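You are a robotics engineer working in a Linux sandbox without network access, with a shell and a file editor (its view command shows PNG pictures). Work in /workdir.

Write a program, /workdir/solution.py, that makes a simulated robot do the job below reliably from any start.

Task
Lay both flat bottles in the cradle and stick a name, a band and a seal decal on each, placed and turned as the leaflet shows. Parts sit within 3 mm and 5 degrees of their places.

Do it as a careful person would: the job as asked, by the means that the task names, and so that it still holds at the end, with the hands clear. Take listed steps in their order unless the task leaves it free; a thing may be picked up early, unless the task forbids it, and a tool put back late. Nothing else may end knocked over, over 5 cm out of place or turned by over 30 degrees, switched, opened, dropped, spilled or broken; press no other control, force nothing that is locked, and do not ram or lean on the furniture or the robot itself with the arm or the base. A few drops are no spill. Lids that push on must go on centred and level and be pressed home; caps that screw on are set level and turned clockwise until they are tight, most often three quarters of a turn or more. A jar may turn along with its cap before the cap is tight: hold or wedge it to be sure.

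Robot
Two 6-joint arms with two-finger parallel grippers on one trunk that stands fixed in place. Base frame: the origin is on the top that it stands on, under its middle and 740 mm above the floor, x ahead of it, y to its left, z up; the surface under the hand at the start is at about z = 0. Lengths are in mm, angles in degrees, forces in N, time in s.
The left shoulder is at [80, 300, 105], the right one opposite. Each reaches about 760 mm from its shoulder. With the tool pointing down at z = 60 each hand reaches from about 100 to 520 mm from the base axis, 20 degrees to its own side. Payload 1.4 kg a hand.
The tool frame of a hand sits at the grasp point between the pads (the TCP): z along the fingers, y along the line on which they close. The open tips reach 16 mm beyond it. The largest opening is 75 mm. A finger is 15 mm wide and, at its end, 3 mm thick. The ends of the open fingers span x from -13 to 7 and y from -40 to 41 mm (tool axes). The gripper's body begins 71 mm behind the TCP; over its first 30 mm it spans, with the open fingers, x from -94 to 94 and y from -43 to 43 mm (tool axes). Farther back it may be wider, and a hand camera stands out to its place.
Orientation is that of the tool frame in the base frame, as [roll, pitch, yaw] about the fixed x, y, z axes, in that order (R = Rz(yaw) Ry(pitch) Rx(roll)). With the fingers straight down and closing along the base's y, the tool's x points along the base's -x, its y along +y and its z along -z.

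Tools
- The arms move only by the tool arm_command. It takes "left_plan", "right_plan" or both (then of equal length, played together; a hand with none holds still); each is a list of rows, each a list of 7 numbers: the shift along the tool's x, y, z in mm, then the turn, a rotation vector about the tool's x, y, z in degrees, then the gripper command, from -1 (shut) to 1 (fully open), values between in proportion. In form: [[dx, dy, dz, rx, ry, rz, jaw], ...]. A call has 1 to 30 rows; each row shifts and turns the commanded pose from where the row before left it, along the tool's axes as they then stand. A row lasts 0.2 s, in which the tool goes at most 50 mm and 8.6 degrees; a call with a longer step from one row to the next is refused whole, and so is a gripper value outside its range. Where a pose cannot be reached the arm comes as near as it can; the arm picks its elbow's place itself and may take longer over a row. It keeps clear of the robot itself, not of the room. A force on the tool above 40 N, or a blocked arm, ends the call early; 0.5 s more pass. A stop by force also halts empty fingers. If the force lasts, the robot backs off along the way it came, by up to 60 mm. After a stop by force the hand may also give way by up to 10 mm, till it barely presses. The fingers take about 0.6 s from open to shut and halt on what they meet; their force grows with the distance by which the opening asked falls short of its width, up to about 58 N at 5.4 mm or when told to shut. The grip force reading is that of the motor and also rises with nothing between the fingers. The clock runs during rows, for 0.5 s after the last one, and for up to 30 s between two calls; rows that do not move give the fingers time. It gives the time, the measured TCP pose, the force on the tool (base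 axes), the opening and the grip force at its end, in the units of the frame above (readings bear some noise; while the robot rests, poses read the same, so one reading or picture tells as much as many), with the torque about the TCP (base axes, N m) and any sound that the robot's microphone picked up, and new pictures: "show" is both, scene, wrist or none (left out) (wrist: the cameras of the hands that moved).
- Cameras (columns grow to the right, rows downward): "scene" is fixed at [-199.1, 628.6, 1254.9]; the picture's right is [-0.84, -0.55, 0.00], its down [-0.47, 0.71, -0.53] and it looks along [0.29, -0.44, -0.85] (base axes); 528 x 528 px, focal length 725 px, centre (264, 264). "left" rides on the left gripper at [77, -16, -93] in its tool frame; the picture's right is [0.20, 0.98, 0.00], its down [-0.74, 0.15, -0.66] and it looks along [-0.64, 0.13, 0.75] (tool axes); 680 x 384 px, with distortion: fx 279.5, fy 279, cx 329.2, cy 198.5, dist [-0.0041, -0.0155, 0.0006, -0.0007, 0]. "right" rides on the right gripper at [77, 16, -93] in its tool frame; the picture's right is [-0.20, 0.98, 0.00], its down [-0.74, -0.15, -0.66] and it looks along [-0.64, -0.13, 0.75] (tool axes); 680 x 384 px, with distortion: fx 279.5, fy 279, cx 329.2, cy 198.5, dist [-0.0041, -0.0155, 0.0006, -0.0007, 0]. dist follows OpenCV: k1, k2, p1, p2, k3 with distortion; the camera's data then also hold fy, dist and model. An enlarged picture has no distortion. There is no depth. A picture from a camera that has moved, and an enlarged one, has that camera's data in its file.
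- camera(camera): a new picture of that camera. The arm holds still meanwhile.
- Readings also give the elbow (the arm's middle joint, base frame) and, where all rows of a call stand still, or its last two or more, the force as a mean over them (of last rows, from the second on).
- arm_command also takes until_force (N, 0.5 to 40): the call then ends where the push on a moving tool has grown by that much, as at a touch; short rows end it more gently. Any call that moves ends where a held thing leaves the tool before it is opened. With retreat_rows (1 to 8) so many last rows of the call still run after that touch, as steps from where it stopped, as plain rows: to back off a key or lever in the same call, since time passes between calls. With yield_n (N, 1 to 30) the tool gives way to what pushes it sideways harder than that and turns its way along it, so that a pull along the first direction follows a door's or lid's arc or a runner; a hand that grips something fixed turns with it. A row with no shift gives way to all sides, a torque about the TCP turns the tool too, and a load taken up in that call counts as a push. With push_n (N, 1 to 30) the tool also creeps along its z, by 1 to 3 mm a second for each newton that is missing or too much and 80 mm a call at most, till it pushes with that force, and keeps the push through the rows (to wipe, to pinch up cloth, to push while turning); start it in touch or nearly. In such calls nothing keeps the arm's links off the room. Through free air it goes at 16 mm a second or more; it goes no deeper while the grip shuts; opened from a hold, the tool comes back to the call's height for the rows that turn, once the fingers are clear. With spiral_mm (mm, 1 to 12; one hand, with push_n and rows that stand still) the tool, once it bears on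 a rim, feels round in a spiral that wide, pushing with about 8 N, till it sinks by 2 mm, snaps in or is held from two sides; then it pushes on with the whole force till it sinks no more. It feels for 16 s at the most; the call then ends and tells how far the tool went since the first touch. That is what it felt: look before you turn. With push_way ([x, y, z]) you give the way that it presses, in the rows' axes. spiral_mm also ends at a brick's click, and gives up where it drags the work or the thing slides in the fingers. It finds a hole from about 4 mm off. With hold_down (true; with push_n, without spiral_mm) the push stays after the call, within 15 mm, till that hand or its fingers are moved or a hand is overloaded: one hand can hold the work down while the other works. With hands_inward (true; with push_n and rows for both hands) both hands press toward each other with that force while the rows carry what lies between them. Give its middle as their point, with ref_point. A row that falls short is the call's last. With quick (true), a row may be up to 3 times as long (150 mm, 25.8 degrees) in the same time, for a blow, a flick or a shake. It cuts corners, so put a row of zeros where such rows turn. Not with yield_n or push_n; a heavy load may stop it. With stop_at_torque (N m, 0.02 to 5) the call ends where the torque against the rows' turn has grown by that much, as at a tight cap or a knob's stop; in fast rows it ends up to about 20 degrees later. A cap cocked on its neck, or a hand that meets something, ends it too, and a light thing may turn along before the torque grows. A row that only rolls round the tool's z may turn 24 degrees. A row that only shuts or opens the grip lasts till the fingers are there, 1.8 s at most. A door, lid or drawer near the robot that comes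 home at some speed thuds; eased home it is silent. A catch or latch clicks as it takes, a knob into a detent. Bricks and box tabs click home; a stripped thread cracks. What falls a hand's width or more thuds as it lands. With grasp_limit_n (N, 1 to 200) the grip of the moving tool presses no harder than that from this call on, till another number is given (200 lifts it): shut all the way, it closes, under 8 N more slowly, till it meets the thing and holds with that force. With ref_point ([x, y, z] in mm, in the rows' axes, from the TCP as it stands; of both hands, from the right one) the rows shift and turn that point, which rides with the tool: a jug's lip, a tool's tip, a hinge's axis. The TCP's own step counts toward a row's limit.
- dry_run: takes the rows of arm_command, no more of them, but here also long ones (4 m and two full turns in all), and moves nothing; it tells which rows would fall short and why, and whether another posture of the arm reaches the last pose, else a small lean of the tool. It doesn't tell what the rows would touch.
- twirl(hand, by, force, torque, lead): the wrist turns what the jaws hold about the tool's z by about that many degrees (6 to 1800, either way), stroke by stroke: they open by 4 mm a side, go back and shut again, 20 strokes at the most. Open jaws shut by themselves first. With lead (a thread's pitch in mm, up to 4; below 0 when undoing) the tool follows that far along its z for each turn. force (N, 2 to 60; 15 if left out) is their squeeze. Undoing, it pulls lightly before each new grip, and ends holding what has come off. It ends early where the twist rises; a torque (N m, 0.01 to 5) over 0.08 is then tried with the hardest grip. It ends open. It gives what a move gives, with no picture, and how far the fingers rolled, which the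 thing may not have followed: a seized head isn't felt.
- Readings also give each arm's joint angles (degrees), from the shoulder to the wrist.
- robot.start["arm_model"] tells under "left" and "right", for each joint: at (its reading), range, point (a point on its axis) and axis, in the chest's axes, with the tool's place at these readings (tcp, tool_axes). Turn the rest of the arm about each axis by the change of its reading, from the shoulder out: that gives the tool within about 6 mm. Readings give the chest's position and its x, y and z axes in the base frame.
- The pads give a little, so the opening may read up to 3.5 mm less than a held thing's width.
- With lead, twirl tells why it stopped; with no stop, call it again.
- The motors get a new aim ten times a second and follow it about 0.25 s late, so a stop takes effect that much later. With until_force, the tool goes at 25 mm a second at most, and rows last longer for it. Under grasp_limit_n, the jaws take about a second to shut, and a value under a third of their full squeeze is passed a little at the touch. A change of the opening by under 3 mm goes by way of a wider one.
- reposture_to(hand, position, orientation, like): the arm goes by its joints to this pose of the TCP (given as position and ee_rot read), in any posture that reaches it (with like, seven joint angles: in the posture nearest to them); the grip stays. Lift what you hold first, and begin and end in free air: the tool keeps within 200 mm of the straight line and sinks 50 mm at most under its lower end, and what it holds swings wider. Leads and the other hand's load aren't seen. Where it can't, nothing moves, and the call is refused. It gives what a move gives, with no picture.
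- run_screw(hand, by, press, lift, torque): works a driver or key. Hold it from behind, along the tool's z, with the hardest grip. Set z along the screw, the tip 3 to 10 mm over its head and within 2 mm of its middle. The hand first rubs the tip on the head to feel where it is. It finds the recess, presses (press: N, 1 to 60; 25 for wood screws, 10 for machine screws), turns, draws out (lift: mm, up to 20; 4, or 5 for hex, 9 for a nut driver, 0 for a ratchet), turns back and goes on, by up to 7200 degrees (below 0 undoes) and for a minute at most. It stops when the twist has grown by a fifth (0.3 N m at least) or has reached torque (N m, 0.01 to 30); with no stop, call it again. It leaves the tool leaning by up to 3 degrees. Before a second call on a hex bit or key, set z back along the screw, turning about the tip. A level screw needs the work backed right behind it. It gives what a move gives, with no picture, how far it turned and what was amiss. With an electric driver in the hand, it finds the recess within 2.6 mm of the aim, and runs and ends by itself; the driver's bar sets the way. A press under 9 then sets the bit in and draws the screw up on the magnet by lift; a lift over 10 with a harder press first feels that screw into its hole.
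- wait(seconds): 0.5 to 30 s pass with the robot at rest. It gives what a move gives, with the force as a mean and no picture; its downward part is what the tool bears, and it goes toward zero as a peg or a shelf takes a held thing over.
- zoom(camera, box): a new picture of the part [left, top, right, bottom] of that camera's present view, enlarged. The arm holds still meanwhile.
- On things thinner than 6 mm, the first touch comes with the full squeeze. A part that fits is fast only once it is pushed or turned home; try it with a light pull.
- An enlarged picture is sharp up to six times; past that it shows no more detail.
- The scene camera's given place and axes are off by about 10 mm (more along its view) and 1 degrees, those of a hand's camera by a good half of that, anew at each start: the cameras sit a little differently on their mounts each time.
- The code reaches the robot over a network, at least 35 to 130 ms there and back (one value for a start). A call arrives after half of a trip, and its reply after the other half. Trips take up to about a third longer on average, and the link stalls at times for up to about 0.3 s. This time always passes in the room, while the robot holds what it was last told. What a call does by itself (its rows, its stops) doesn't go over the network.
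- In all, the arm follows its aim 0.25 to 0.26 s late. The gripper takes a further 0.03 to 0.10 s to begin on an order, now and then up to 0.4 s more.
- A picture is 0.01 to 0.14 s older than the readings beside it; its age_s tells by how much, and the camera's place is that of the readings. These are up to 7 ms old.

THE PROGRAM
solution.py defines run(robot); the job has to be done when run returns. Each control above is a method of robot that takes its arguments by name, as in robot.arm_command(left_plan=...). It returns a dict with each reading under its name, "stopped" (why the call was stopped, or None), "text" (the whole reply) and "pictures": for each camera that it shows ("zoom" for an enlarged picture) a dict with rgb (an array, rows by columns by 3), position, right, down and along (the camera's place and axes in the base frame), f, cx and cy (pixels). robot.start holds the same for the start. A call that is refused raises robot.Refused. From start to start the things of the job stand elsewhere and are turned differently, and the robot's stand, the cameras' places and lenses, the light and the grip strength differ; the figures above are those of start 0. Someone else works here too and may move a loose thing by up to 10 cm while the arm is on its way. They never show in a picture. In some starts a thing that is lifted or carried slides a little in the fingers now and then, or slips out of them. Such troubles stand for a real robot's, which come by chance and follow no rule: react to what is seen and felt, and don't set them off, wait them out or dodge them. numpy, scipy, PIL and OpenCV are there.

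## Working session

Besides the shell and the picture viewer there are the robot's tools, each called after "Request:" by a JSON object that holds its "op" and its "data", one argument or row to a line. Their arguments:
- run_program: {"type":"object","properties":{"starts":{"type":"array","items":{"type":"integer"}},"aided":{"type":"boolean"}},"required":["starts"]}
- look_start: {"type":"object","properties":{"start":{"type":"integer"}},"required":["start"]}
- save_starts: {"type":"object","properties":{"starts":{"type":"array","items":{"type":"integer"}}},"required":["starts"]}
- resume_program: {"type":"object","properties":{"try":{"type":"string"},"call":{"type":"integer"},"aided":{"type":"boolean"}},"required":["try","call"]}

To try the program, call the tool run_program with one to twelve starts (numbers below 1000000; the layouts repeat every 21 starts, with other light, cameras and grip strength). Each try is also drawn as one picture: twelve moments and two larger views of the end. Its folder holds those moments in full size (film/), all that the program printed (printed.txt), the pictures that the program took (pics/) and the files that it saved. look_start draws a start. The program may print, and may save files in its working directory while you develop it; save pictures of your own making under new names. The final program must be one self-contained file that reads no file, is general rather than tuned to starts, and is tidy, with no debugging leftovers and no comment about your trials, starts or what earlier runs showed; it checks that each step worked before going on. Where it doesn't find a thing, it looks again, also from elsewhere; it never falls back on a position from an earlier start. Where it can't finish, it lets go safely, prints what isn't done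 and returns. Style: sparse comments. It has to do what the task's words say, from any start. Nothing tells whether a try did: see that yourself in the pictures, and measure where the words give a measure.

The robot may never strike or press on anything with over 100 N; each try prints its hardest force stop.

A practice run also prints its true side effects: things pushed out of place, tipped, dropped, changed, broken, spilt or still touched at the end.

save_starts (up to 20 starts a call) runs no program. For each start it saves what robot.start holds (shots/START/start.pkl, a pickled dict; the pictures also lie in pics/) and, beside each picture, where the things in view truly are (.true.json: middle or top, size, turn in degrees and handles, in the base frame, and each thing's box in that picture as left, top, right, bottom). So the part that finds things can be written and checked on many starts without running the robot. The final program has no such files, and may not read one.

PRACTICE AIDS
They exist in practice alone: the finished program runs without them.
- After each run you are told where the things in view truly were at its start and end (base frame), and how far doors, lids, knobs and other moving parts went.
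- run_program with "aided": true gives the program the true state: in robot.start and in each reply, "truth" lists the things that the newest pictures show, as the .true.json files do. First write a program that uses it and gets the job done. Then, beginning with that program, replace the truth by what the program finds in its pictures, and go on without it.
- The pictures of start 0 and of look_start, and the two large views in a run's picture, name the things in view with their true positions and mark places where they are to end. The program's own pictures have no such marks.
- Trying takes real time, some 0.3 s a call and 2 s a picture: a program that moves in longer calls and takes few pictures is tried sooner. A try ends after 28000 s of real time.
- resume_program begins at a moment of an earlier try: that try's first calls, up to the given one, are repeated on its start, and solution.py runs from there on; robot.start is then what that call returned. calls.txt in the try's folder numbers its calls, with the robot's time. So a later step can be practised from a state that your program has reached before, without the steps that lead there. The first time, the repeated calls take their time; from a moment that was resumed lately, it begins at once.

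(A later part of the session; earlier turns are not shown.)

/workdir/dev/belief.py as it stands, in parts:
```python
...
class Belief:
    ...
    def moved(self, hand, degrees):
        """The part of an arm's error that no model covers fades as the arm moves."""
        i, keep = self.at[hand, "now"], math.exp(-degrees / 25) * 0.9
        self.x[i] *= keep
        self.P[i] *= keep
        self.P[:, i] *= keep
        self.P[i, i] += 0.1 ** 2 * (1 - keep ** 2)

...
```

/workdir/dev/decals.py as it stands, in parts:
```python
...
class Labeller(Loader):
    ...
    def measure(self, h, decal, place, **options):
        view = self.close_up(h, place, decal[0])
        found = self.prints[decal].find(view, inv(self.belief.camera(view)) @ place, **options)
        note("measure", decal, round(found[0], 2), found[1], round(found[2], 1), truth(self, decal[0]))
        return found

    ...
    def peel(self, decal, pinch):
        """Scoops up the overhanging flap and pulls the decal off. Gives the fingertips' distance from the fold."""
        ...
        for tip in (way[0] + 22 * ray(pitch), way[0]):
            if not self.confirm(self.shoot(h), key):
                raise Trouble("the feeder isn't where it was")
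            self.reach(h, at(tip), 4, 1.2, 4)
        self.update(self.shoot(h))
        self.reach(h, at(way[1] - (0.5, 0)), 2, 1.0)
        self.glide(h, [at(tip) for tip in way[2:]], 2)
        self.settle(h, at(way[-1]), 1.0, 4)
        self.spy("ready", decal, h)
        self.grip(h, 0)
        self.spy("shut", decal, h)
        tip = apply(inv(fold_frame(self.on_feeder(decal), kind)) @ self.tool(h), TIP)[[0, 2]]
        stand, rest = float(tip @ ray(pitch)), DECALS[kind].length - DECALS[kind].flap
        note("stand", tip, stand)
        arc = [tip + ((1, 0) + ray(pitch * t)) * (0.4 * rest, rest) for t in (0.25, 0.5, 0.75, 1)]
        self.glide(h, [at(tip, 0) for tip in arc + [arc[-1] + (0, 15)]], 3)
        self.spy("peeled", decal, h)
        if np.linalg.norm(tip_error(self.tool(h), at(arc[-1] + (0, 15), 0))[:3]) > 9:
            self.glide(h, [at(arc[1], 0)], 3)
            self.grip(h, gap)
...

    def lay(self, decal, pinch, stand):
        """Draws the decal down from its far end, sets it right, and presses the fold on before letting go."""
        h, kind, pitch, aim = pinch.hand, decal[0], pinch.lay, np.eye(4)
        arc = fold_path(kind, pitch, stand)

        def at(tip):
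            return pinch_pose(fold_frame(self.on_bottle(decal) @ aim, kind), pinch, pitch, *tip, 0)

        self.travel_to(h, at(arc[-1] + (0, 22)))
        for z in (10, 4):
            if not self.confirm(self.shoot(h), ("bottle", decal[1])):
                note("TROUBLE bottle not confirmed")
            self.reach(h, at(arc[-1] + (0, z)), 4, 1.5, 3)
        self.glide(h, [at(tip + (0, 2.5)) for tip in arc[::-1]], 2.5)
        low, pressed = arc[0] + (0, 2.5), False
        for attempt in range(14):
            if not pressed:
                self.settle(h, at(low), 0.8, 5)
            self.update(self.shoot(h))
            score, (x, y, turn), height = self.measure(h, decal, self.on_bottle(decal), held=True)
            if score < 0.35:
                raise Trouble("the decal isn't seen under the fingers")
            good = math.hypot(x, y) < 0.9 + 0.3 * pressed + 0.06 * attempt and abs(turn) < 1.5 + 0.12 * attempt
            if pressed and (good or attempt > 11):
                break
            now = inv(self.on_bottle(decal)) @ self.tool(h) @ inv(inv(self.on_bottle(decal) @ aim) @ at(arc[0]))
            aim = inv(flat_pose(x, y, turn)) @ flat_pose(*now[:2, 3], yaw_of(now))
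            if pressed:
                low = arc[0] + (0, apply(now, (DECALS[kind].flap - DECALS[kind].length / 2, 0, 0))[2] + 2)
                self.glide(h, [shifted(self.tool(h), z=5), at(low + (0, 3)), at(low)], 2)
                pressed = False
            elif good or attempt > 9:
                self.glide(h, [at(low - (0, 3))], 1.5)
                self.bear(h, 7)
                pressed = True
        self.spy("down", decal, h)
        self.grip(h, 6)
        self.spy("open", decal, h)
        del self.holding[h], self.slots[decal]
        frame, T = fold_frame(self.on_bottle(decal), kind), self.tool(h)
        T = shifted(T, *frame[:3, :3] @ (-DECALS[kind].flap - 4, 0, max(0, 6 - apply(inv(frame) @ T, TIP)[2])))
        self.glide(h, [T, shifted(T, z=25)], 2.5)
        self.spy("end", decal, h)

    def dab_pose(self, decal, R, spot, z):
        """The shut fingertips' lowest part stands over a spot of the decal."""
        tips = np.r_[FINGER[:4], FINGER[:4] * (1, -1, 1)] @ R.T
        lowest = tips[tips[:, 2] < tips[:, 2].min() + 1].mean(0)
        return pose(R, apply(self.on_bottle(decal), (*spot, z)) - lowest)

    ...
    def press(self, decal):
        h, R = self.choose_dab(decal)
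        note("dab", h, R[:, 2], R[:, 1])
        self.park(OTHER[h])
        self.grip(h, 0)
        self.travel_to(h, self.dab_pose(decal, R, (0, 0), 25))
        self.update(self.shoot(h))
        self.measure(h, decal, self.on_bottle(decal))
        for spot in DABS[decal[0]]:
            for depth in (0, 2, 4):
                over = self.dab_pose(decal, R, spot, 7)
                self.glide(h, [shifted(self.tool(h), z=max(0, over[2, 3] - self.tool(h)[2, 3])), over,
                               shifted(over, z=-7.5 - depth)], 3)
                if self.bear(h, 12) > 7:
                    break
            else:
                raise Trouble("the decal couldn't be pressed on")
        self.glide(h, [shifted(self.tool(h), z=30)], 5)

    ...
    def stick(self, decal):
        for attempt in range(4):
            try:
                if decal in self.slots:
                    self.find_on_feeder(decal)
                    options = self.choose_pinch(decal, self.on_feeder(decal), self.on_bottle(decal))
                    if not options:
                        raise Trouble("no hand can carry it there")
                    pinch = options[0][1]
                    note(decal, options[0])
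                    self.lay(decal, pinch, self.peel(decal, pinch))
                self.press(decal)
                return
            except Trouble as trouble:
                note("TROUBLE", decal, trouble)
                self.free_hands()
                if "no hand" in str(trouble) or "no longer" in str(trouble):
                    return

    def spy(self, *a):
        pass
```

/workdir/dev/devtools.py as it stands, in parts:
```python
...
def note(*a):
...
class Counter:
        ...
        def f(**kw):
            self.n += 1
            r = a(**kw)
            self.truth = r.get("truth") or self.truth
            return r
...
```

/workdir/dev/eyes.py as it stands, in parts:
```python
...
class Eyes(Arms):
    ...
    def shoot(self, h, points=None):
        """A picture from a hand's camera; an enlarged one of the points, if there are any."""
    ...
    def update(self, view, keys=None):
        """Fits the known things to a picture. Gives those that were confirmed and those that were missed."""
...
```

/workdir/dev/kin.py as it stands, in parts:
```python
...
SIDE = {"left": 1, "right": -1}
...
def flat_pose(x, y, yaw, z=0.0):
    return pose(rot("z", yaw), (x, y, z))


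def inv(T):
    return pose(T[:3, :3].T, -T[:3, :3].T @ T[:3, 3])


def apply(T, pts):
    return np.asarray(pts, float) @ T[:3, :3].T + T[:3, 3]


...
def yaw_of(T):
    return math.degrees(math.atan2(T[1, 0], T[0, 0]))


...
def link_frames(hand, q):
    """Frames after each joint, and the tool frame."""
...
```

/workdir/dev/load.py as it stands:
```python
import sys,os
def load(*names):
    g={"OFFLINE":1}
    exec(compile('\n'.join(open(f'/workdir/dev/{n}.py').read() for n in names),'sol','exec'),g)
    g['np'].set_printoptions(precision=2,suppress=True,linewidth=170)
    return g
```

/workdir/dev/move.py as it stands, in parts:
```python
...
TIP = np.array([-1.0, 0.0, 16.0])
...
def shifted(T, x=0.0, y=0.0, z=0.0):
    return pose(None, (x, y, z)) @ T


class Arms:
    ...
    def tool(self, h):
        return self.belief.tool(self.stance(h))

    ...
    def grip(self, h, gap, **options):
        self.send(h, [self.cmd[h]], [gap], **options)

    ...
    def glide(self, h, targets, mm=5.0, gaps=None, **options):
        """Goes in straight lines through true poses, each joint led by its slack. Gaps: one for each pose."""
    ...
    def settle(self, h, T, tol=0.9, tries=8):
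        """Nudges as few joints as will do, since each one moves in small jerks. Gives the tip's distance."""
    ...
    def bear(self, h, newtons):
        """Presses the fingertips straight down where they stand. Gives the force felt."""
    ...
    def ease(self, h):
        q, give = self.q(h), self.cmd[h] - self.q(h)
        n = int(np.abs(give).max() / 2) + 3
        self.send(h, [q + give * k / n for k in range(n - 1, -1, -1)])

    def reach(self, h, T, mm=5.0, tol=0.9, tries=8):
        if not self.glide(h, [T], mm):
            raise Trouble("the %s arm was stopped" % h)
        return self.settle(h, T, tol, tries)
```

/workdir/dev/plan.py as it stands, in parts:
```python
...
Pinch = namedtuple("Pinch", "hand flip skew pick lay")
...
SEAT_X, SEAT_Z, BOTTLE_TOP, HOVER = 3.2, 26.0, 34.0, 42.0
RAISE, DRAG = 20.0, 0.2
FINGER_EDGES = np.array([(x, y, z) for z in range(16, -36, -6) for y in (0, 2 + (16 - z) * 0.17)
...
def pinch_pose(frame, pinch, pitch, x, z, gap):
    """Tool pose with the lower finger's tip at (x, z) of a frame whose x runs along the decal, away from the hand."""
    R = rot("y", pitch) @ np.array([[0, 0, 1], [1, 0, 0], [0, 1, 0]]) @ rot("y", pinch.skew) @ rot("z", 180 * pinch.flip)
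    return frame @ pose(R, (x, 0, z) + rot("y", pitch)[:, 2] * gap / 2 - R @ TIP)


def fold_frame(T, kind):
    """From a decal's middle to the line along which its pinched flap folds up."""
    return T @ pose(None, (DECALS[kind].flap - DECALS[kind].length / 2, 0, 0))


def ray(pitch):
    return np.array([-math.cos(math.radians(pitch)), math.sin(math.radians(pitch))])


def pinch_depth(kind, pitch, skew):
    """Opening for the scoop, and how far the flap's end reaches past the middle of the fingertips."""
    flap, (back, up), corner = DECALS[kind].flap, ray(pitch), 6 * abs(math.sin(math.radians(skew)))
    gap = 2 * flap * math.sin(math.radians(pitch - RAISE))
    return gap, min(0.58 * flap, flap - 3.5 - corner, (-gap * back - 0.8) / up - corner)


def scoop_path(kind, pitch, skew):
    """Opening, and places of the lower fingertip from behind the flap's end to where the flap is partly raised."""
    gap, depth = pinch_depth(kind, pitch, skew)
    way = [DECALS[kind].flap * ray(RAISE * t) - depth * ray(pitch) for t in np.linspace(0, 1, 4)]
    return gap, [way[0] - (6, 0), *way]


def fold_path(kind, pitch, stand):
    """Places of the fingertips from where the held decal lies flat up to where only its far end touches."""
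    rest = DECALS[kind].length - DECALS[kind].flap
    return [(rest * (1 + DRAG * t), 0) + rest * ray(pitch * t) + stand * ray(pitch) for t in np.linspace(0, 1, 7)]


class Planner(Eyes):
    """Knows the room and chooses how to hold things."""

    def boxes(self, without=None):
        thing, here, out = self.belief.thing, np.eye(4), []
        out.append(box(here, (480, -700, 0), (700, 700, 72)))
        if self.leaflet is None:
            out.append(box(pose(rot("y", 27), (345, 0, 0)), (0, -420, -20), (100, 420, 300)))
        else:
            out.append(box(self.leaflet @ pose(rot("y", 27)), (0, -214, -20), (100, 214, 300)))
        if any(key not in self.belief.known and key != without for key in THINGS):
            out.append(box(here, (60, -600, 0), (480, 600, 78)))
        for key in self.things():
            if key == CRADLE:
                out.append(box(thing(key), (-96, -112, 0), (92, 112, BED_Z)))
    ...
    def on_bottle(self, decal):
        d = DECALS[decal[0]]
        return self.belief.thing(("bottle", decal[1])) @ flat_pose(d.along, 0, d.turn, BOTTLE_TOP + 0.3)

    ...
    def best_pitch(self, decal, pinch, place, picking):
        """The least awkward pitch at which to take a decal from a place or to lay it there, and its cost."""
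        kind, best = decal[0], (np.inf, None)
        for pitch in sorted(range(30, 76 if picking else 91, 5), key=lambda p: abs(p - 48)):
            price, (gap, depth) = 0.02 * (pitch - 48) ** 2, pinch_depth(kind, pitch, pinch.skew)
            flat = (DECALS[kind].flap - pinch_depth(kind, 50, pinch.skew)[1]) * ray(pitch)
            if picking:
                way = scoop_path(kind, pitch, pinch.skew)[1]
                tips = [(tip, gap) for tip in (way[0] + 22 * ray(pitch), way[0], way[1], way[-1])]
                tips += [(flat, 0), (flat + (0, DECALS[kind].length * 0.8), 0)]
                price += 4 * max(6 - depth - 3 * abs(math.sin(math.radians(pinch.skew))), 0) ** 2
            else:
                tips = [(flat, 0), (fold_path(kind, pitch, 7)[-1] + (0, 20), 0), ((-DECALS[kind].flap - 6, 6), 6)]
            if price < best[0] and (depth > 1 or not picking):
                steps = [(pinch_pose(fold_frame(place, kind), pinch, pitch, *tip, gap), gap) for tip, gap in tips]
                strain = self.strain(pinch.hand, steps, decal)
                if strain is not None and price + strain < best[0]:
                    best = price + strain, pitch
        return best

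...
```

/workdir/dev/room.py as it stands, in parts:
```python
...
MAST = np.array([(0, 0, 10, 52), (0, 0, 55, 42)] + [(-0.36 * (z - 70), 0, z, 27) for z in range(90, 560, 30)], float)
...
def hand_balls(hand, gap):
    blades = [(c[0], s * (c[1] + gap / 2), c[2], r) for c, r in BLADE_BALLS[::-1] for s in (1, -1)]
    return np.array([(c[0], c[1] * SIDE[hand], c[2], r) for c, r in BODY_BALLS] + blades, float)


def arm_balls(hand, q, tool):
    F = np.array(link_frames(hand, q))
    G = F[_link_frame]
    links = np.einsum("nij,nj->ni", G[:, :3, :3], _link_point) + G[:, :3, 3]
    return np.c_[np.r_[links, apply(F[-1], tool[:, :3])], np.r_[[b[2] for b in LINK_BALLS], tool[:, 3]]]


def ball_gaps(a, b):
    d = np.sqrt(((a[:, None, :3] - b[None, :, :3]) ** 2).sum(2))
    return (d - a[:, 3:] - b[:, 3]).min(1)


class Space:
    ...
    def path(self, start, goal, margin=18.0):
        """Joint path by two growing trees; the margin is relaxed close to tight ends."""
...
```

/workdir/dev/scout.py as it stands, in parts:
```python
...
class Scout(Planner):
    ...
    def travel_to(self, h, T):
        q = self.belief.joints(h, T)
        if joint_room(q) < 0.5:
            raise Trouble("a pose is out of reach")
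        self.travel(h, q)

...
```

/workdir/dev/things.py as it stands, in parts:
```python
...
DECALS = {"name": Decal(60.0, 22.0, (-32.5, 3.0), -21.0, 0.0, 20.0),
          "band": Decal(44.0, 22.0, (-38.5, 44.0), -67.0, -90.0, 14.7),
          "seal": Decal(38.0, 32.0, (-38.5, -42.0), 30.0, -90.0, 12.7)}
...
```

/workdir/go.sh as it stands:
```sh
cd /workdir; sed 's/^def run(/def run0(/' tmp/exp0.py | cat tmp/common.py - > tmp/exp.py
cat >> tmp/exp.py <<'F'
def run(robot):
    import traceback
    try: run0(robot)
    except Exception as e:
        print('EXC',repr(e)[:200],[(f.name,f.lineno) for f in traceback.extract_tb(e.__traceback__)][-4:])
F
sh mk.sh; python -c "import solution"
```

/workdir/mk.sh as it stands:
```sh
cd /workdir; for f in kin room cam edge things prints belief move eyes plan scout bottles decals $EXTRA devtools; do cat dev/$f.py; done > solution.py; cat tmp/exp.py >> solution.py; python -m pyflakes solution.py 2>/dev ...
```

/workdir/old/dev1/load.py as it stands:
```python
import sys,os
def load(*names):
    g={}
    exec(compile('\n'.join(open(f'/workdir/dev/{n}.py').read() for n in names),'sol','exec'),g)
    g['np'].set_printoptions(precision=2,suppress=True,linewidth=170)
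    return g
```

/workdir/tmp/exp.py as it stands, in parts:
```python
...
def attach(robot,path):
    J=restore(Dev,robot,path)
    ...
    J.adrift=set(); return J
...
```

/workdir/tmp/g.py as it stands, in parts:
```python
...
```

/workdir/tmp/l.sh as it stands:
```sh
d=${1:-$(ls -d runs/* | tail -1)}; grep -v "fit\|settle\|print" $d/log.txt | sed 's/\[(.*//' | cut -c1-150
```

```bash
cd /workdir && cat > tmp/pr2.py <<'F'
import sys; sys.path.insert(0,'dev')
from load import load; G=load('kin','room','cam','edge','things','prints','belief','move','eyes','plan','devtools'); globals().update(G)
import pickle,collections
ok,bad=pickle.load(open('tmp/okbad.pkl','rb'))
def feats(h,q):
    b=arm_balls(h,q,hand_balls(h,0)); f={}
    for nm,i in dict(fore=range(8,13),wrist=range(13,19),body=range(19,32),cam=range(32,36),blade=range(36,58)).items():
        i=list(i)
        f[nm+'-foot']=ball_gaps(b[i],MAST[:2]).min(); f[nm+'-mast']=ball_gaps(b[i],MAST[2:]).min()
        if nm!='fore':
            f[nm+'-base']=ball_gaps(b[i],b[:2]).min(); f[nm+'-upper']=ball_gaps(b[i],b[2:7]).min()
        if nm in('body','cam','blade'): f[nm+'-fore']=ball_gaps(b[i],b[7:11]).min()
    return f
O=[feats(*a) for a in ok]; Bd=[feats(*a) for a in bad]
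thr={k:np.sort([f[k] for f in O])[:3] for k in O[0]}
for k,v in thr.items(): print(k,v.round(),'bad below:',sum(f[k]<v[0] for f in Bd), sum(f[k]<v[0]+8 for f in Bd))
m=[min((f[k]-thr[k][0],k) for k in f) for f in Bd]
print(np.percentile([a for a,_ in m],[50,75,90,100])); print(collections.Counter(k for a,k in m))
for k in set(k for a,k in m): print(k,np.sort([round(f[k]) for f,(a,kk) in zip(Bd,m) if kk==k]))
F
python tmp/pr2.py
```

```text
fore-foot [90. 93. 94.] bad below: 0 2
fore-mast [7. 9. 9.] bad below: 5 11
wrist-foot [11. 13. 22.] bad below: 0 2
wrist-mast [-19. -16. -14.] bad below: 1 10
wrist-base [15. 20. 25.] bad below: 0 2
wrist-upper [45. 47. 50.] bad below: 1 3
body-foot [4. 6. 7.] bad below: 3 7
body-mast [-1.  1.  1.] bad below: 4 26
body-base [13. 17. 18.] bad below: 1 9
body-upper [35. 38. 40.] bad below: 1 7
body-fore [120. 122. 124.] bad below: 0 0
cam-foot [-11.  -5.  -5.] bad below: 1 3
cam-mast [-25. -19. -14.] bad below: 0 0
cam-base [-18. -13. -12.] bad below: 0 0
cam-upper [-6. -5. -2.] bad below: 0 2
cam-fore [85. 92. 97.] bad below: 0 0
blade-foot [12. 14. 15.] bad below: 3 7
blade-mast [6. 8. 8.] bad below: 2 17
blade-base [41. 43. 43.] bad below: 9 27
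blade-upper [56. 61. 62.] bad below: 1 3
blade-fore [147. 154. 154.] bad below: 0 0
[10.71 18.43 22.14 28.85]
Counter({'body-mast': 59, 'blade-base': 26, 'cam-mast': 24, 'wrist-mast': 12, 'blade-mast': 10, 'blade-foot': 9, 'fore-mast': 9, 'cam-foot': 9, 'cam-upper': 6, 'body-foot': 4, 'cam-base': 3, 'wrist-upper': 2, 'blade-fore': 2, 'body-fore': 2, 'body-base': 1, 'body-upper': 1, 'fore-foot': 1})
cam-mast [-13 -11  -8  -8  -8  -8  -7  -6  -6  -5  -5  -5  -4  -4  -4  -3  -3  -2  -2  -1  -1  -1  -1   0]
fore-mast [ 3  4  4  6  6  8 12 18 24]
body-fore [138 139]
cam-foot [-14  -6  -4  -3  -3   1   4   7  10]
wrist-upper [44 54]
body-mast [-2 -2 -2  0  0  1  1  1  4  4  4  6  7  7  8  8  9  9  9 10 11 11 12 12 12 12 12 12 13 13 14 14 15 16 16 17 17 18 18 18 18 19 19 19 20 20 20 20 20 21 21 21 21 22 23 24
 24 24 24]
blade-foot [10 10 11 14 15 26 28 30 30]
body-upper [32]
wrist-mast [-26 -15 -15 -14 -13 -13 -13 -11  -9  -8  -7  -7]
cam-base [-9 -5  6]
blade-fore [157 171]
body-base [12]
cam-upper [-4 -4  6  8  9 10]
body-foot [ 0  8  9 16]
fore-foot [95]
blade-base [37 38 39 39 40 40 40 41 42 42 42 42 42 42 43 43 44 45 45 45 46 47 47 48 48 56]
blade-mast [ 3  6  7  7  8  8  8  8  9 35]
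```

```bash
cd /workdir && cat > tmp/pr3.py <<'F'
import sys; sys.path.insert(0,'dev')
from load import load; G=load('kin','room','cam','edge','things','prints','belief','move','eyes','plan','devtools'); globals().update(G)
import pickle
from scipy.optimize import minimize
ok,bad=pickle.load(open('tmp/okbad.pkl','rb'))
D=ok+bad; y=np.r_[np.ones(len(ok)),-np.ones(len(bad))]
F=np.array([link_frames(h,q) for h,q in D]); S=np.array([SIDE[h] for h,q in D])
def seg(fr,a,b,n=9):
    t=np.linspace(0,1,n)[:,None]; p=np.array(a)*(1-t)+np.array(b)*t
    return np.einsum('nij,kj->nki',F[:,fr,:3,:3],p)+F[:,fr,None,:3,3]
def dist(P,a,b):
    a=np.broadcast_to(a,(len(P),3))[:,None]; b=np.broadcast_to(b,(len(P),3))[:,None]; t=np.clip(((P-a)*(b-a)).sum(2)/((b-a)**2).sum(2),0,1)
    return np.linalg.norm(P-a-t[...,None]*(b-a),axis=2).min(1)
def model(v):
    parts=[(seg(2,(-60,0,60),(-60,0,245)),v[0]),(seg(4,(0,0,0),(0,0,60)),v[1]),(seg(6,(v[2],v[3],v[4]),(v[2],-v[3],v[4])),v[5]),(seg(6,(v[6],0,v[7]),(v[8],0,v[9])),v[10]),(seg(6,(v[22],0,v[23]),(v[24],0,v[25])),v[26])]
    base=np.c_[np.full(len(S),60),300*S,np.zeros(len(S))]
    obs=[((v[11],0,0),(v[11],0,v[12]),v[13]),((v[14],0,100),(v[15],0,400),v[16]),(base,base+(0,0,v[17]),v[18]),(F[:,1,:3,3],F[:,2,:3,3],v[19])]
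    return np.array([dist(P,a,b)-r-R+(999 if (j>1 and i<2) else 0) for i,(P,r) in enumerate(parts) for j,(a,b,R) in enumerate(obs)])
v0=np.array([30,34,-40,30,-80,40,0,-60,0,10,30,0,60,60,-10,-120,35,100,60,45,0,0,-80,-80,40,-100,20.])
def loss(v): return np.log1p(np.exp(np.clip(-y*model(v).min(0)/1.5,-30,30))).sum()+((v-v0)**2).sum()/60**2
best=None
rng=np.random.default_rng(0)
for k in range(3):
    r=minimize(loss,v0+rng.normal(0,6,len(v0))*(k>0),method='L-BFGS-B',options=dict(maxiter=120,eps=0.05))
    m=model(r.x).min(0); print(round(r.fun),(m*y<0).sum(),np.percentile(m[y<0],[50,90,100]).round(1),np.percentile(m[y>0],[0,5]).round(1),r.x.round())
    print(np.bincount(model(r.x).argmin(0)[y<0],minlength=20).reshape(5,4).tolist())
F
timeout 500 python tmp/pr3.py
```

```text
857 189 [ 0.7 12.  38.2] [-29.3  -6.8] [  43.   19.  -55.   34.  -71.   31.    0.  -60.   -5.    4.   17.  -14.   56.   43.    5. -115.   26.   99.   55.   49.   -0.   -0.  -68. -109.   68. -102.   20.]
[[0, 11, 0, 0], [0, 3, 0, 0], [0, 83, 0, 27], [0, 0, 0, 0], [0, 44, 0, 12]]
615 147 [-0.5  8.2 34.2] [-29.9  -3.1] [ 21.  27. -89.  57. -64.   3. -35. -78. -19. -66.  59.  -6.  81.  42. -17. -91.  31. 101.  55.  49.  11.  10. -60. -95.  72. -97.  19.]
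[[0, 3, 0, 0], [0, 10, 0, 0], [12, 56, 0, 11], [16, 12, 0, 18], [11, 21, 0, 10]]
677 157 [-0.4  8.1 35. ] [-26.2  -5.8] [  42.   16.  -81.   56.  -64.   -3.  -39. -105.  -18.  -45.   43.  -19.   62.   45.    4. -124.   32.  176.   54.   56.    9.   -7.  -51. -150.   68.  -93.   14.]
[[0, 12, 0, 0], [0, 2, 0, 0], [0, 69, 2, 14], [0, 24, 5, 6], [0, 34, 3, 9]]
```

```bash
cd /workdir && g(){ grep "^$2 " runs/046_start$1/log.txt | sed "s/'//g; s/, /,/g" | cut -c1-190; }; g 4 352; g 4 526; g 12 404; g 12 513; g 12 524; g 12 576; g 17 384; python tmp/g.py 3 0.75 runs/046_start4/ov/526.jpg runs/046_start12/ov/404.jpg runs/046_start12/ov/513.jpg runs/046_start12/ov/576.jpg runs/046_start17/ov/384.jpg runs/046_start17/ov/536.jpg
```

```text
352   fit {(cradle,): [4,40],(bottle,left): [38,59],(bottle,right): [16,46]} 0.4
352   fit {(bottle,left): [38,59],(bottle,right): [15,46]} 0.3
526   fit {(cradle,): [65,150],(feeder,right): [57,59],(bottle,left): [17,31],(bottle,right): [23,41]} 3.9
526 TROUBLE bottle not confirmed
404   fit {} 0.0
404 TROUBLE bottle not confirmed
513   fit {(cradle,): [57,90],(feeder,left): [0,1],(feeder,right): [26,93],(bottle,left): [4,8],(bottle,right): [17,51]} 1.7
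513   fit {(cradle,): [56,90],(bottle,right): [16,51]} 0.5
513   detect (feeder,right) 0.55 (np.float64(306.0),np.float64(-231.0),5) [(np.float64(0.54),49)] [ 303.36 -228.27    7.04]
513 TROUBLE (seal,right) the feeder isnt where it was
524   fit {(cradle,): [59,90],(feeder,left): [1,1],(feeder,right): [28,95],(bottle,left): [8,8],(bottle,right): [18,52]} 1.6
524   fit {(cradle,): [57,90],(bottle,right): [19,52]} 1.1
524   detect (feeder,right) 0.56 (np.float64(306.0),np.float64(-234.0),5) [(np.float64(0.62),56)] [ 302.66 -231.03    8.29]
524 TROUBLE (seal,right) the feeder isnt where it was
576   fit {(cradle,): [9,14],(feeder,right): [34,50],(bottle,left): [3,8],(bottle,right): [21,90]} 5.7
576   fit {(cradle,): [8,13],(feeder,right): [31,49]} 1.4
576 TROUBLE bottle not confirmed
384   fit {(bottle,right): [24,46]} 0.5
384 TROUBLE bottle not confirmed
```

View /workdir/tmp/a.png

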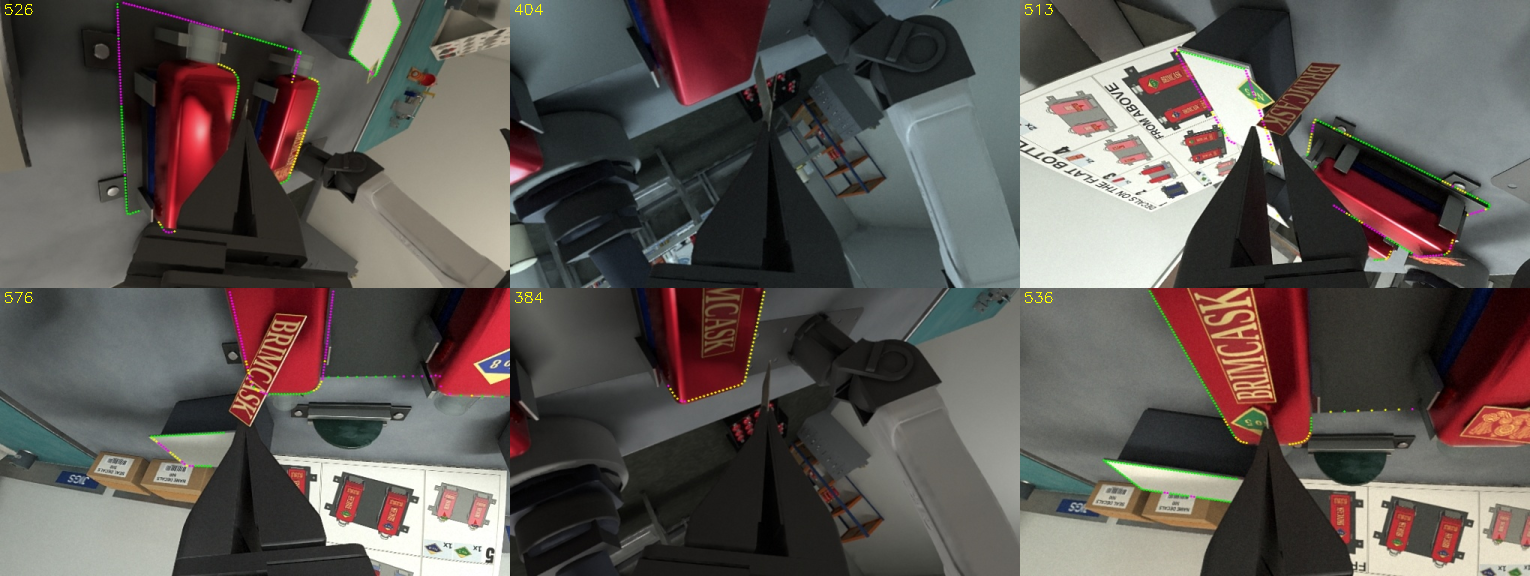

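```bash
cd /workdir && cp dev/decals.py old/decals_046.py && cp dev/plan.py old/plan_046.py && python - <<'F'
import re
s=open('dev/plan.py').read()
a=s.index('def pinch_depth'); b=s.index('class Planner')
s=s[:a]+'''def pinch_depth(kind, pitch, skew):
    """Opening for the scoop, and how far the flap's end reaches past the middle of the fingertips."""
    flap, (back, up), corner = DECALS[kind].flap, ray(pitch), 6 * abs(math.sin(math.radians(skew)))
    depth = min(DEPTH, flap - 3.5 - corner, (-2 * flap * math.sin(math.radians(pitch - 10)) * back - 2) / up - corner)
    return ((depth + corner) * up + 2) / -back, depth


def scoop_path(kind, pitch, skew):
    """Opening, and places of the lower fingertip from behind the flap's end until the flap is ready to be pinched.

    The jaws are to meet a little above the fold, so that they lift it instead of driving it into the liner."""
    flap, (gap, depth) = DECALS[kind].flap, pinch_depth(kind, pitch, skew)
    raised = pitch - math.degrees(math.asin((gap / 2 - 1.5) / flap))
    way = [flap * ray(raised * t) - depth * ray(pitch) for t in np.linspace(0, 1, 4)]
    return gap, [way[0] - (6, 0), *way]


def fold_path(kind, pitch, stand):
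    """Places of the fingertips from where the held decal lies flat up to where only its far end touches.

    From the third on, the decal is too steep for its glue to take."""
    third, way = DECALS[kind].flap, [stand * ray(pitch)]
    for far, drag in zip((0, *np.linspace(18, pitch, 4)), (0, 0, 1.5, 3.5, 6)):
        way.append((2 * third + drag, 0) + third * (ray(far) + ray((pitch + 2 * far) / 3)) + way[0])
    return way


def skim_height(pitch, skew):
    """Height of the lower fingertip's inner edge as the finger just clears a surface."""
    back, up = ray(pitch)
    return 0.3 - 2 * back + 6 * abs(math.sin(math.radians(skew))) * up


'''+s[b:]
s=s.replace("RAISE, DRAG = 20.0, 0.2","DEPTH = 7.0")
s=s.replace('''            flat = (DECALS[kind].flap - pinch_depth(kind, 50, pinch.skew)[1]) * ray(pitch)
''','''            flap = DECALS[kind].flap
            stand = flap - pinch_depth(kind, 50, pinch.skew)[1]
            flat = stand * ray(pitch)
''')
s=s.replace('''tips = [(flat, 0), (fold_path(kind, pitch, 7)[-1] + (0, 20), 0), ((-DECALS[kind].flap - 6, 6), 6)]''','''skim = (-flap - 4, skim_height(pitch, pinch.skew))
                tips = [(flat, 0), (fold_path(kind, pitch, stand)[-1] + (0, 20), 0), (skim, 12)]''')
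open('dev/plan.py','w').write(s)

s=open('dev/decals.py').read()
a=s.index('        self.spy("ready"'); b=s.index('        self.spy("shut"')
s=s[:a]+'''        self.spy("ready", decal, h)
        self.grip(h, 0, grasp_limit_n=6)
        self.grip(h, 0, grasp_limit_n=200)
'''+s[b:]
a=s.index('    def lay('); b=s.index('    def dab_pose')
s=s[:a]+'''    def lay(self, decal, pinch, stand):
        """Draws the decal down from its far end, lifting it again until it lies right. Gives where it lies."""
        h, kind, pitch, aim, sink = pinch.hand, decal[0], pinch.lay, np.eye(4), 0.7
        arc = fold_path(kind, pitch, stand)

        def at(tip):
            return pinch_pose(fold_frame(self.on_bottle(decal) @ aim, kind), pinch, pitch, *tip, 0)

        self.travel_to(h, at(arc[-1] + (0, 22)))
        for z in (10, 3):
            self.update(self.shoot(h))
            self.reach(h, at(arc[-1] + (0, z)), 4, 1.5, 3)
        self.glide(h, [at(tip) for tip in arc[:1:-1]], 2.5)
        for attempt in range(8):
            self.update(self.shoot(h))
            self.settle(h, at(arc[2]), 0.7, 6)
            self.glide(h, [at(arc[1])], 2)
            for _ in range(3):
                self.glide(h, [at(arc[0] - (0, sink))], 2)
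                self.update(self.shoot(h))
                score, offset, height = self.measure(h, decal, self.on_bottle(decal), held=True)
                if score < 0.35 or height < 0.8:
                    break
                sink = min(sink + height, 6)
            if score < 0.35:
                note("TROUBLE not seen")
                return self.on_bottle(decal)
            if math.hypot(*offset[:2]) < 1.2 + 0.12 * attempt and abs(offset[2]) < 2 + 0.2 * attempt or attempt == 7:
                return self.on_bottle(decal) @ flat_pose(*offset)
            now = inv(self.on_bottle(decal)) @ self.tool(h) @ inv(at(arc[0])) @ self.on_bottle(decal) @ aim
            lift = [shifted(self.tool(h), *(at(tip) - at(arc[0]))[:3, 3]) for tip in arc[1:4]]
            aim = inv(flat_pose(*offset)) @ flat_pose(*now[:2, 3], yaw_of(now))
            self.glide(h, lift + [at(arc[3]), at(arc[2])], 2.5)

    def let_go(self, decal, pinch, place):
        """Lowers the flap on the finger that its glue clings to, and draws that finger off level with the bottle."""
        h, flap, frame, along = pinch.hand, DECALS[decal[0]].flap, fold_frame(place, decal[0]), ray(pinch.lay)
        tip = apply(inv(frame) @ self.tool(h), TIP)
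        depth, low = np.clip(flap - tip[[0, 2]] @ along, 3, flap - 2), skim_height(pinch.lay, pinch.skew)
        flattest = math.degrees(math.asin(min((low + depth * along[1]) / flap, 1)))
        wide = max(depth * math.tan(math.radians(min(pinch.lay - flattest, 65))) + 4, 9)
        note("let go", tip, round(depth, 1), round(flattest), round(wide))
        T = self.tool(h)

        def at(lower, gap):
            x, z = lower + along[::-1] * (gap / 2, -gap / 2)
            return shifted(T, *frame[:3, :3] @ (x - tip[0], 0, z - tip[2]))

        def lowered(angle):
            return (flap - 1) * ray(max(angle, flattest + 1)) - depth * along

        self.spy("down", decal, h)
        self.grip(h, 5)
        self.holding.pop(h, None)
        self.glide(h, [at(lowered(pinch.lay - 20), 5)], 1)
        self.grip(h, wide)
        self.spy("open", decal, h)
        for _ in range(2):
            if self.glide(h, [at(lowered(0), wide)], 1) and self.glide(h, [at((-flap - 4, low), wide)], 1):
                break
        self.spy("off", decal, h)
        self.glide(h, [at((-flap - 6, low + 4), wide), at((-flap - 6, 25), wide)], 3)
        self.spy("end", decal, h)

'''+s[b:]
s=s.replace('''                if self.bear(h, 12) > 7:
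                    break''','''                force = self.bear(h, 12)
                self.ease(h)
                if force > 7:
                    break''')
s=s.replace('''                    self.lay(decal, pinch, self.peel(decal, pinch))
''','''                    stand = self.peel(decal, pinch)
                    del self.slots[decal]
                    self.let_go(decal, pinch, self.lay(decal, pinch, stand))
''')
open('dev/decals.py','w').write(s)
F
cat > tmp/exp0.py <<'F'
def run(robot):
    n=int(robot.start['t'])
    s,d,P={274:(4,('name','left'),Pinch('left',0,0,70,65))}.get(n) or ((12,('band','left'),Pinch('left',0,0,55,50)) if n<600 else (17,('band','right'),Pinch('left',0,-15,50,50))) if n>300 else (4,('name','left'),Pinch('left',0,0,70,65))
    J=attach(robot,'/workdir/runs/046_start%d/bottles.pkl'%s); h=P.hand
    J.belief.moved(h,90); J.update(J.shoot(h)); J.update(J.shoot(h))
    sc,o,ht=J.measure(h,d,J.on_bottle(d),held=True)
    J.let_go(d,P,J.on_bottle(d)@flat_pose(*o))
    J.update(J.shoot(h)); J.measure(h,d,J.on_bottle(d))
F
sh go.sh; grep "^345 \|^346 " runs/046_start12/calls.txt;  grep "^425 \|^426 " runs/046_start17/calls.txt
```

```text
345 519.8 s zoom
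346 520.9 s arm_command
425 625.1 s zoom
426 626.1 s arm_command
```

Request:
{"op": "resume_program", "data": {
  "try": "046_start4",
  "call": 182,
  "aided": true
}}

```text
start 4: the program ran to its end; ended at 286 s after 15 calls; force stops 0; side effects: none; picture: runs/051_start4/film.png
truly, at the start (base frame, mm): flat red bottle middle [314.0, 345.0, 17.0], turned -78.0 degrees; band decal middle [194.0, 223.0, 75.0], turned -4.0 degrees; name decal middle [197.0, 182.0, 75.0], turned -94.0 degrees; blue seal decal middle [187.0, 138.0, 75.0], turned -4.0 degrees; flat red bottle middle [270.0, -455.0, 17.0], turned -71.0 degrees; band decal middle [266.0, -183.0, 75.0], turned -7.0 degrees; name decal middle [267.0, -225.0, 75.0], turned -97.0 degrees; green seal decal middle [255.0, -269.0, 75.0], turned -7.0 degrees; decal feeder middle [299.0, -232.0, 38.0], turned -97.0 degrees; name decal carton middle [560.0, -390.0, 35.0], turned -87.0 degrees; decal feeder middle [229.0, 176.0, 38.0], turned -94.0 degrees; leaflet middle [512.0, -58.0, 133.0], turned -87.0 degrees; decal squeegee middle [315.0, -60.0, 30.0], turned -90.0 degrees; seal decal carton middle [550.0, -565.0, 35.0], turned -95.0 degrees
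truly, at the end (base frame, mm): flat red bottle middle [168.0, 8.0, 43.0], turned -90.0 degrees; band decal middle [194.0, 223.0, 75.0], turned -4.0 degrees; name decal middle [148.0, 8.0, 60.0], turned -90.0 degrees; blue seal decal middle [187.0, 138.0, 75.0], turned -4.0 degrees; flat red bottle middle [168.0, -127.0, 43.0], turned -90.0 degrees; band decal middle [266.0, -183.0, 75.0], turned -7.0 degrees; name decal middle [267.0, -225.0, 75.0], turned -97.0 degrees; green seal decal middle [255.0, -269.0, 75.0], turned -7.0 degrees; decal feeder middle [229.0, 176.0, 38.0], turned -94.0 degrees; decal squeegee middle [315.0, -60.0, 30.0], turned -90.0 degrees; decal feeder middle [299.0, -232.0, 38.0], turned -97.0 degrees; leaflet middle [512.0, -58.0, 133.0], turned -87.0 degrees; seal decal carton middle [550.0, -565.0, 35.0], turned -95.0 degrees; name decal carton middle [560.0, -390.0, 35.0], turned -87.0 degrees
```

Request:
{"op": "resume_program", "data": {
  "try": "046_start12",
  "call": 345,
  "aided": true
}}

```text
start 12: the program ran to its end; ended at 534 s after 15 calls; force stops 0; side effects: dc name is still touched; picture: runs/052_start12/film.png
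truly, at the start (base frame, mm): flat red bottle middle [271.0, 341.0, 17.0], turned -68.0 degrees; band decal middle [255.0, 206.0, 75.0], turned 18.0 degrees; name decal middle [273.0, 169.0, 75.0], turned -72.0 degrees; blue seal decal middle [282.0, 124.0, 75.0], turned 18.0 degrees; flat red bottle middle [115.0, -485.0, 17.0], turned -79.0 degrees; band decal middle [268.0, -185.0, 75.0], turned 9.0 degrees; name decal middle [281.0, -224.0, 75.0], turned -81.0 degrees; green seal decal middle [282.0, -270.0, 75.0], turned 9.0 degrees; decal feeder middle [313.0, -222.0, 38.0], turned -81.0 degrees; decal feeder middle [305.0, 176.0, 38.0], turned -72.0 degrees; name decal carton middle [560.0, -390.0, 35.0], turned -87.0 degrees; decal squeegee middle [315.0, -60.0, 30.0], turned -90.0 degrees; leaflet middle [530.0, -24.0, 133.0], turned -89.0 degrees; seal decal carton middle [550.0, -565.0, 35.0], turned -95.0 degrees
truly, at the end (base frame, mm): flat red bottle middle [167.0, 8.0, 43.0], turned -90.0 degrees; band decal middle [100.0, 9.0, 61.0], turned -91.0 degrees; name decal middle [147.0, 9.0, 60.0], turned -90.0 degrees; flat red bottle middle [167.0, -128.0, 43.0], turned -90.0 degrees; band decal middle [268.0, -185.0, 75.0], turned 9.0 degrees; name decal middle [262.0, -486.0, 244.0], turned 51.0 degrees; green seal decal middle [282.0, -270.0, 75.0], turned 9.0 degrees; decal feeder middle [305.0, 176.0, 38.0], turned -71.0 degrees; decal feeder middle [313.0, -222.0, 38.0], turned -81.0 degrees; seal decal carton middle [550.0, -565.0, 35.0], turned -95.0 degrees; name decal carton middle [560.0, -390.0, 35.0], turned -87.0 degrees; leaflet middle [530.0, -24.0, 133.0], turned -89.0 degrees
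```

Request:
{"op": "resume_program", "data": {
  "try": "046_start17",
  "call": 425,
  "aided": true
}}

```text
start 17: the program ran to its end; ended at 636 s after 15 calls; force stops 0; side effects: none; picture: runs/053_start17/film.png
truly, at the start (base frame, mm): flat red bottle middle [248.0, 346.0, 17.0], turned -73.0 degrees; band decal middle [265.0, 222.0, 75.0], turned 4.0 degrees; name decal middle [274.0, 182.0, 75.0], turned -86.0 degrees; blue seal decal middle [271.0, 136.0, 75.0], turned 4.0 degrees; flat red bottle middle [232.0, -425.0, 17.0], turned -119.0 degrees; band decal middle [258.0, -171.0, 75.0], turned -16.0 degrees; name decal middle [252.0, -213.0, 75.0], turned -106.0 degrees; green seal decal middle [234.0, -254.0, 75.0], turned -16.0 degrees; decal feeder middle [283.0, -224.0, 38.0], turned -106.0 degrees; decal feeder middle [307.0, 181.0, 38.0], turned -86.0 degrees; name decal carton middle [560.0, -390.0, 35.0], turned -87.0 degrees; decal squeegee middle [315.0, -60.0, 30.0], turned -90.0 degrees; leaflet middle [525.0, 30.0, 133.0], turned -92.0 degrees; seal decal carton middle [550.0, -565.0, 35.0], turned -95.0 degrees
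truly, at the end (base frame, mm): flat red bottle middle [170.0, 8.0, 43.0], turned -90.0 degrees; flat red bottle middle [168.0, -127.0, 43.0], turned -90.0 degrees; band decal middle [102.0, -128.0, 61.0], turned -91.0 degrees; name decal middle [148.0, -127.0, 60.0], turned -91.0 degrees; green seal decal middle [234.0, -254.0, 75.0], turned -16.0 degrees; decal squeegee middle [315.0, -60.0, 30.0], turned -90.0 degrees; decal feeder middle [283.0, -224.0, 38.0], turned -106.0 degrees; decal feeder middle [214.0, 170.0, 38.0], turned -82.0 degrees; seal decal carton middle [550.0, -565.0, 35.0], turned -95.0 degrees; leaflet middle [525.0, 30.0, 133.0], turned -92.0 degrees; name decal carton middle [560.0, -390.0, 35.0], turned -87.0 degrees
```

```bash
cd /workdir && for d in $(ls -d runs/* | tail -3); do sh tmp/l.sh $d; done; python tmp/g.py 4 0.55 $(for d in $(ls -d runs/* | tail -3); do ls $d/ov/*spy*; done)
```

```text
140 measure ('name', 'left') 0.87 [ 0.25 -0.04  0.11] -0.4 
140 let go [-4.07 -0.03  7.34] 11.6 36 11
141 spy down ([154, 8, 69], -90.0, 0) gap 0.0 tip [135.2  11.4  67.6] F [0.0, -0.3, 0.8]
145 spy open ([150, 8, 67], -90.0, 0) gap 10.0 tip [132.   11.   64.3] F [0.1, 0.7, 0.2]
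148 spy off ([148, 8, 60], -90.0, 0) gap 10.0 tip [121.4  10.8  65.4] F [0.4, 1.4, -1.3]
150 spy end ([148, 8, 60], -90.0, 0) gap 10.0 tip [117.8  11.8  85.3] F [0.1, -0.4, -0.8]
152 measure ('name', 'left') 0.91 [-0.45 -0.13  0.26] 2.0 
135 measure ('band', 'left') 0.78 [-0.39 -0.58 -0.33] -0.1 
135 let go [-4.12 -0.35  4.6 ] 8.5 34 9
136 spy down ([100, 7, 66], -91.0, 0) gap 0.0 tip [97.2 17.9 64.9] F [0.0, 0.4, -0.9]
140 spy open ([100, 7, 64], -90.0, 4) gap 9.9 tip [97.4 16.2 64.5] F [0.0, 0.4, 1.7]
143 spy off ([100, 9, 61], -91.0, 1) gap 9.9 tip [97.4 31.6 62.1] F [1.1, -1.3, 1.1]
145 spy end ([100, 9, 61], -91.0, 1) gap 9.9 tip [97.8 32.1 86.1] F [-0.9, -0.6, -0.5]
147 measure ('band', 'left') 0.86 [-0.41  0.05  0.34] 2.0 
141 measure ('band', 'right') 0.8 [ 0.46 -1.38 -1.27] -0.3 
141 let go [-6.32  0.92  6.42] 5.7 29 9
142 spy down ([102, -130, 66], -91.0, 0) gap 0.0 tip [ 114.9 -111.7   66.7] F [0.4, 0.3, -0.2]
146 spy open ([102, -130, 64], -90.0, 9) gap 10.0 tip [ 114.8 -113.    66.5] F [-0.1, -0.2, 1.0]
149 spy off ([102, -128, 61], -91.0, 1) gap 10.0 tip [ 114.7 -103.7   65. ] F [0.0, -1.3, -0.1]
151 spy end ([102, -128, 61], -91.0, 1) gap 10.0 tip [114.8 -99.   84.5] F [-0.2, -0.1, -1.2]
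153 measure ('band', 'right') 0.89 [ 0.47 -0.92 -0.35] 2.0 
```

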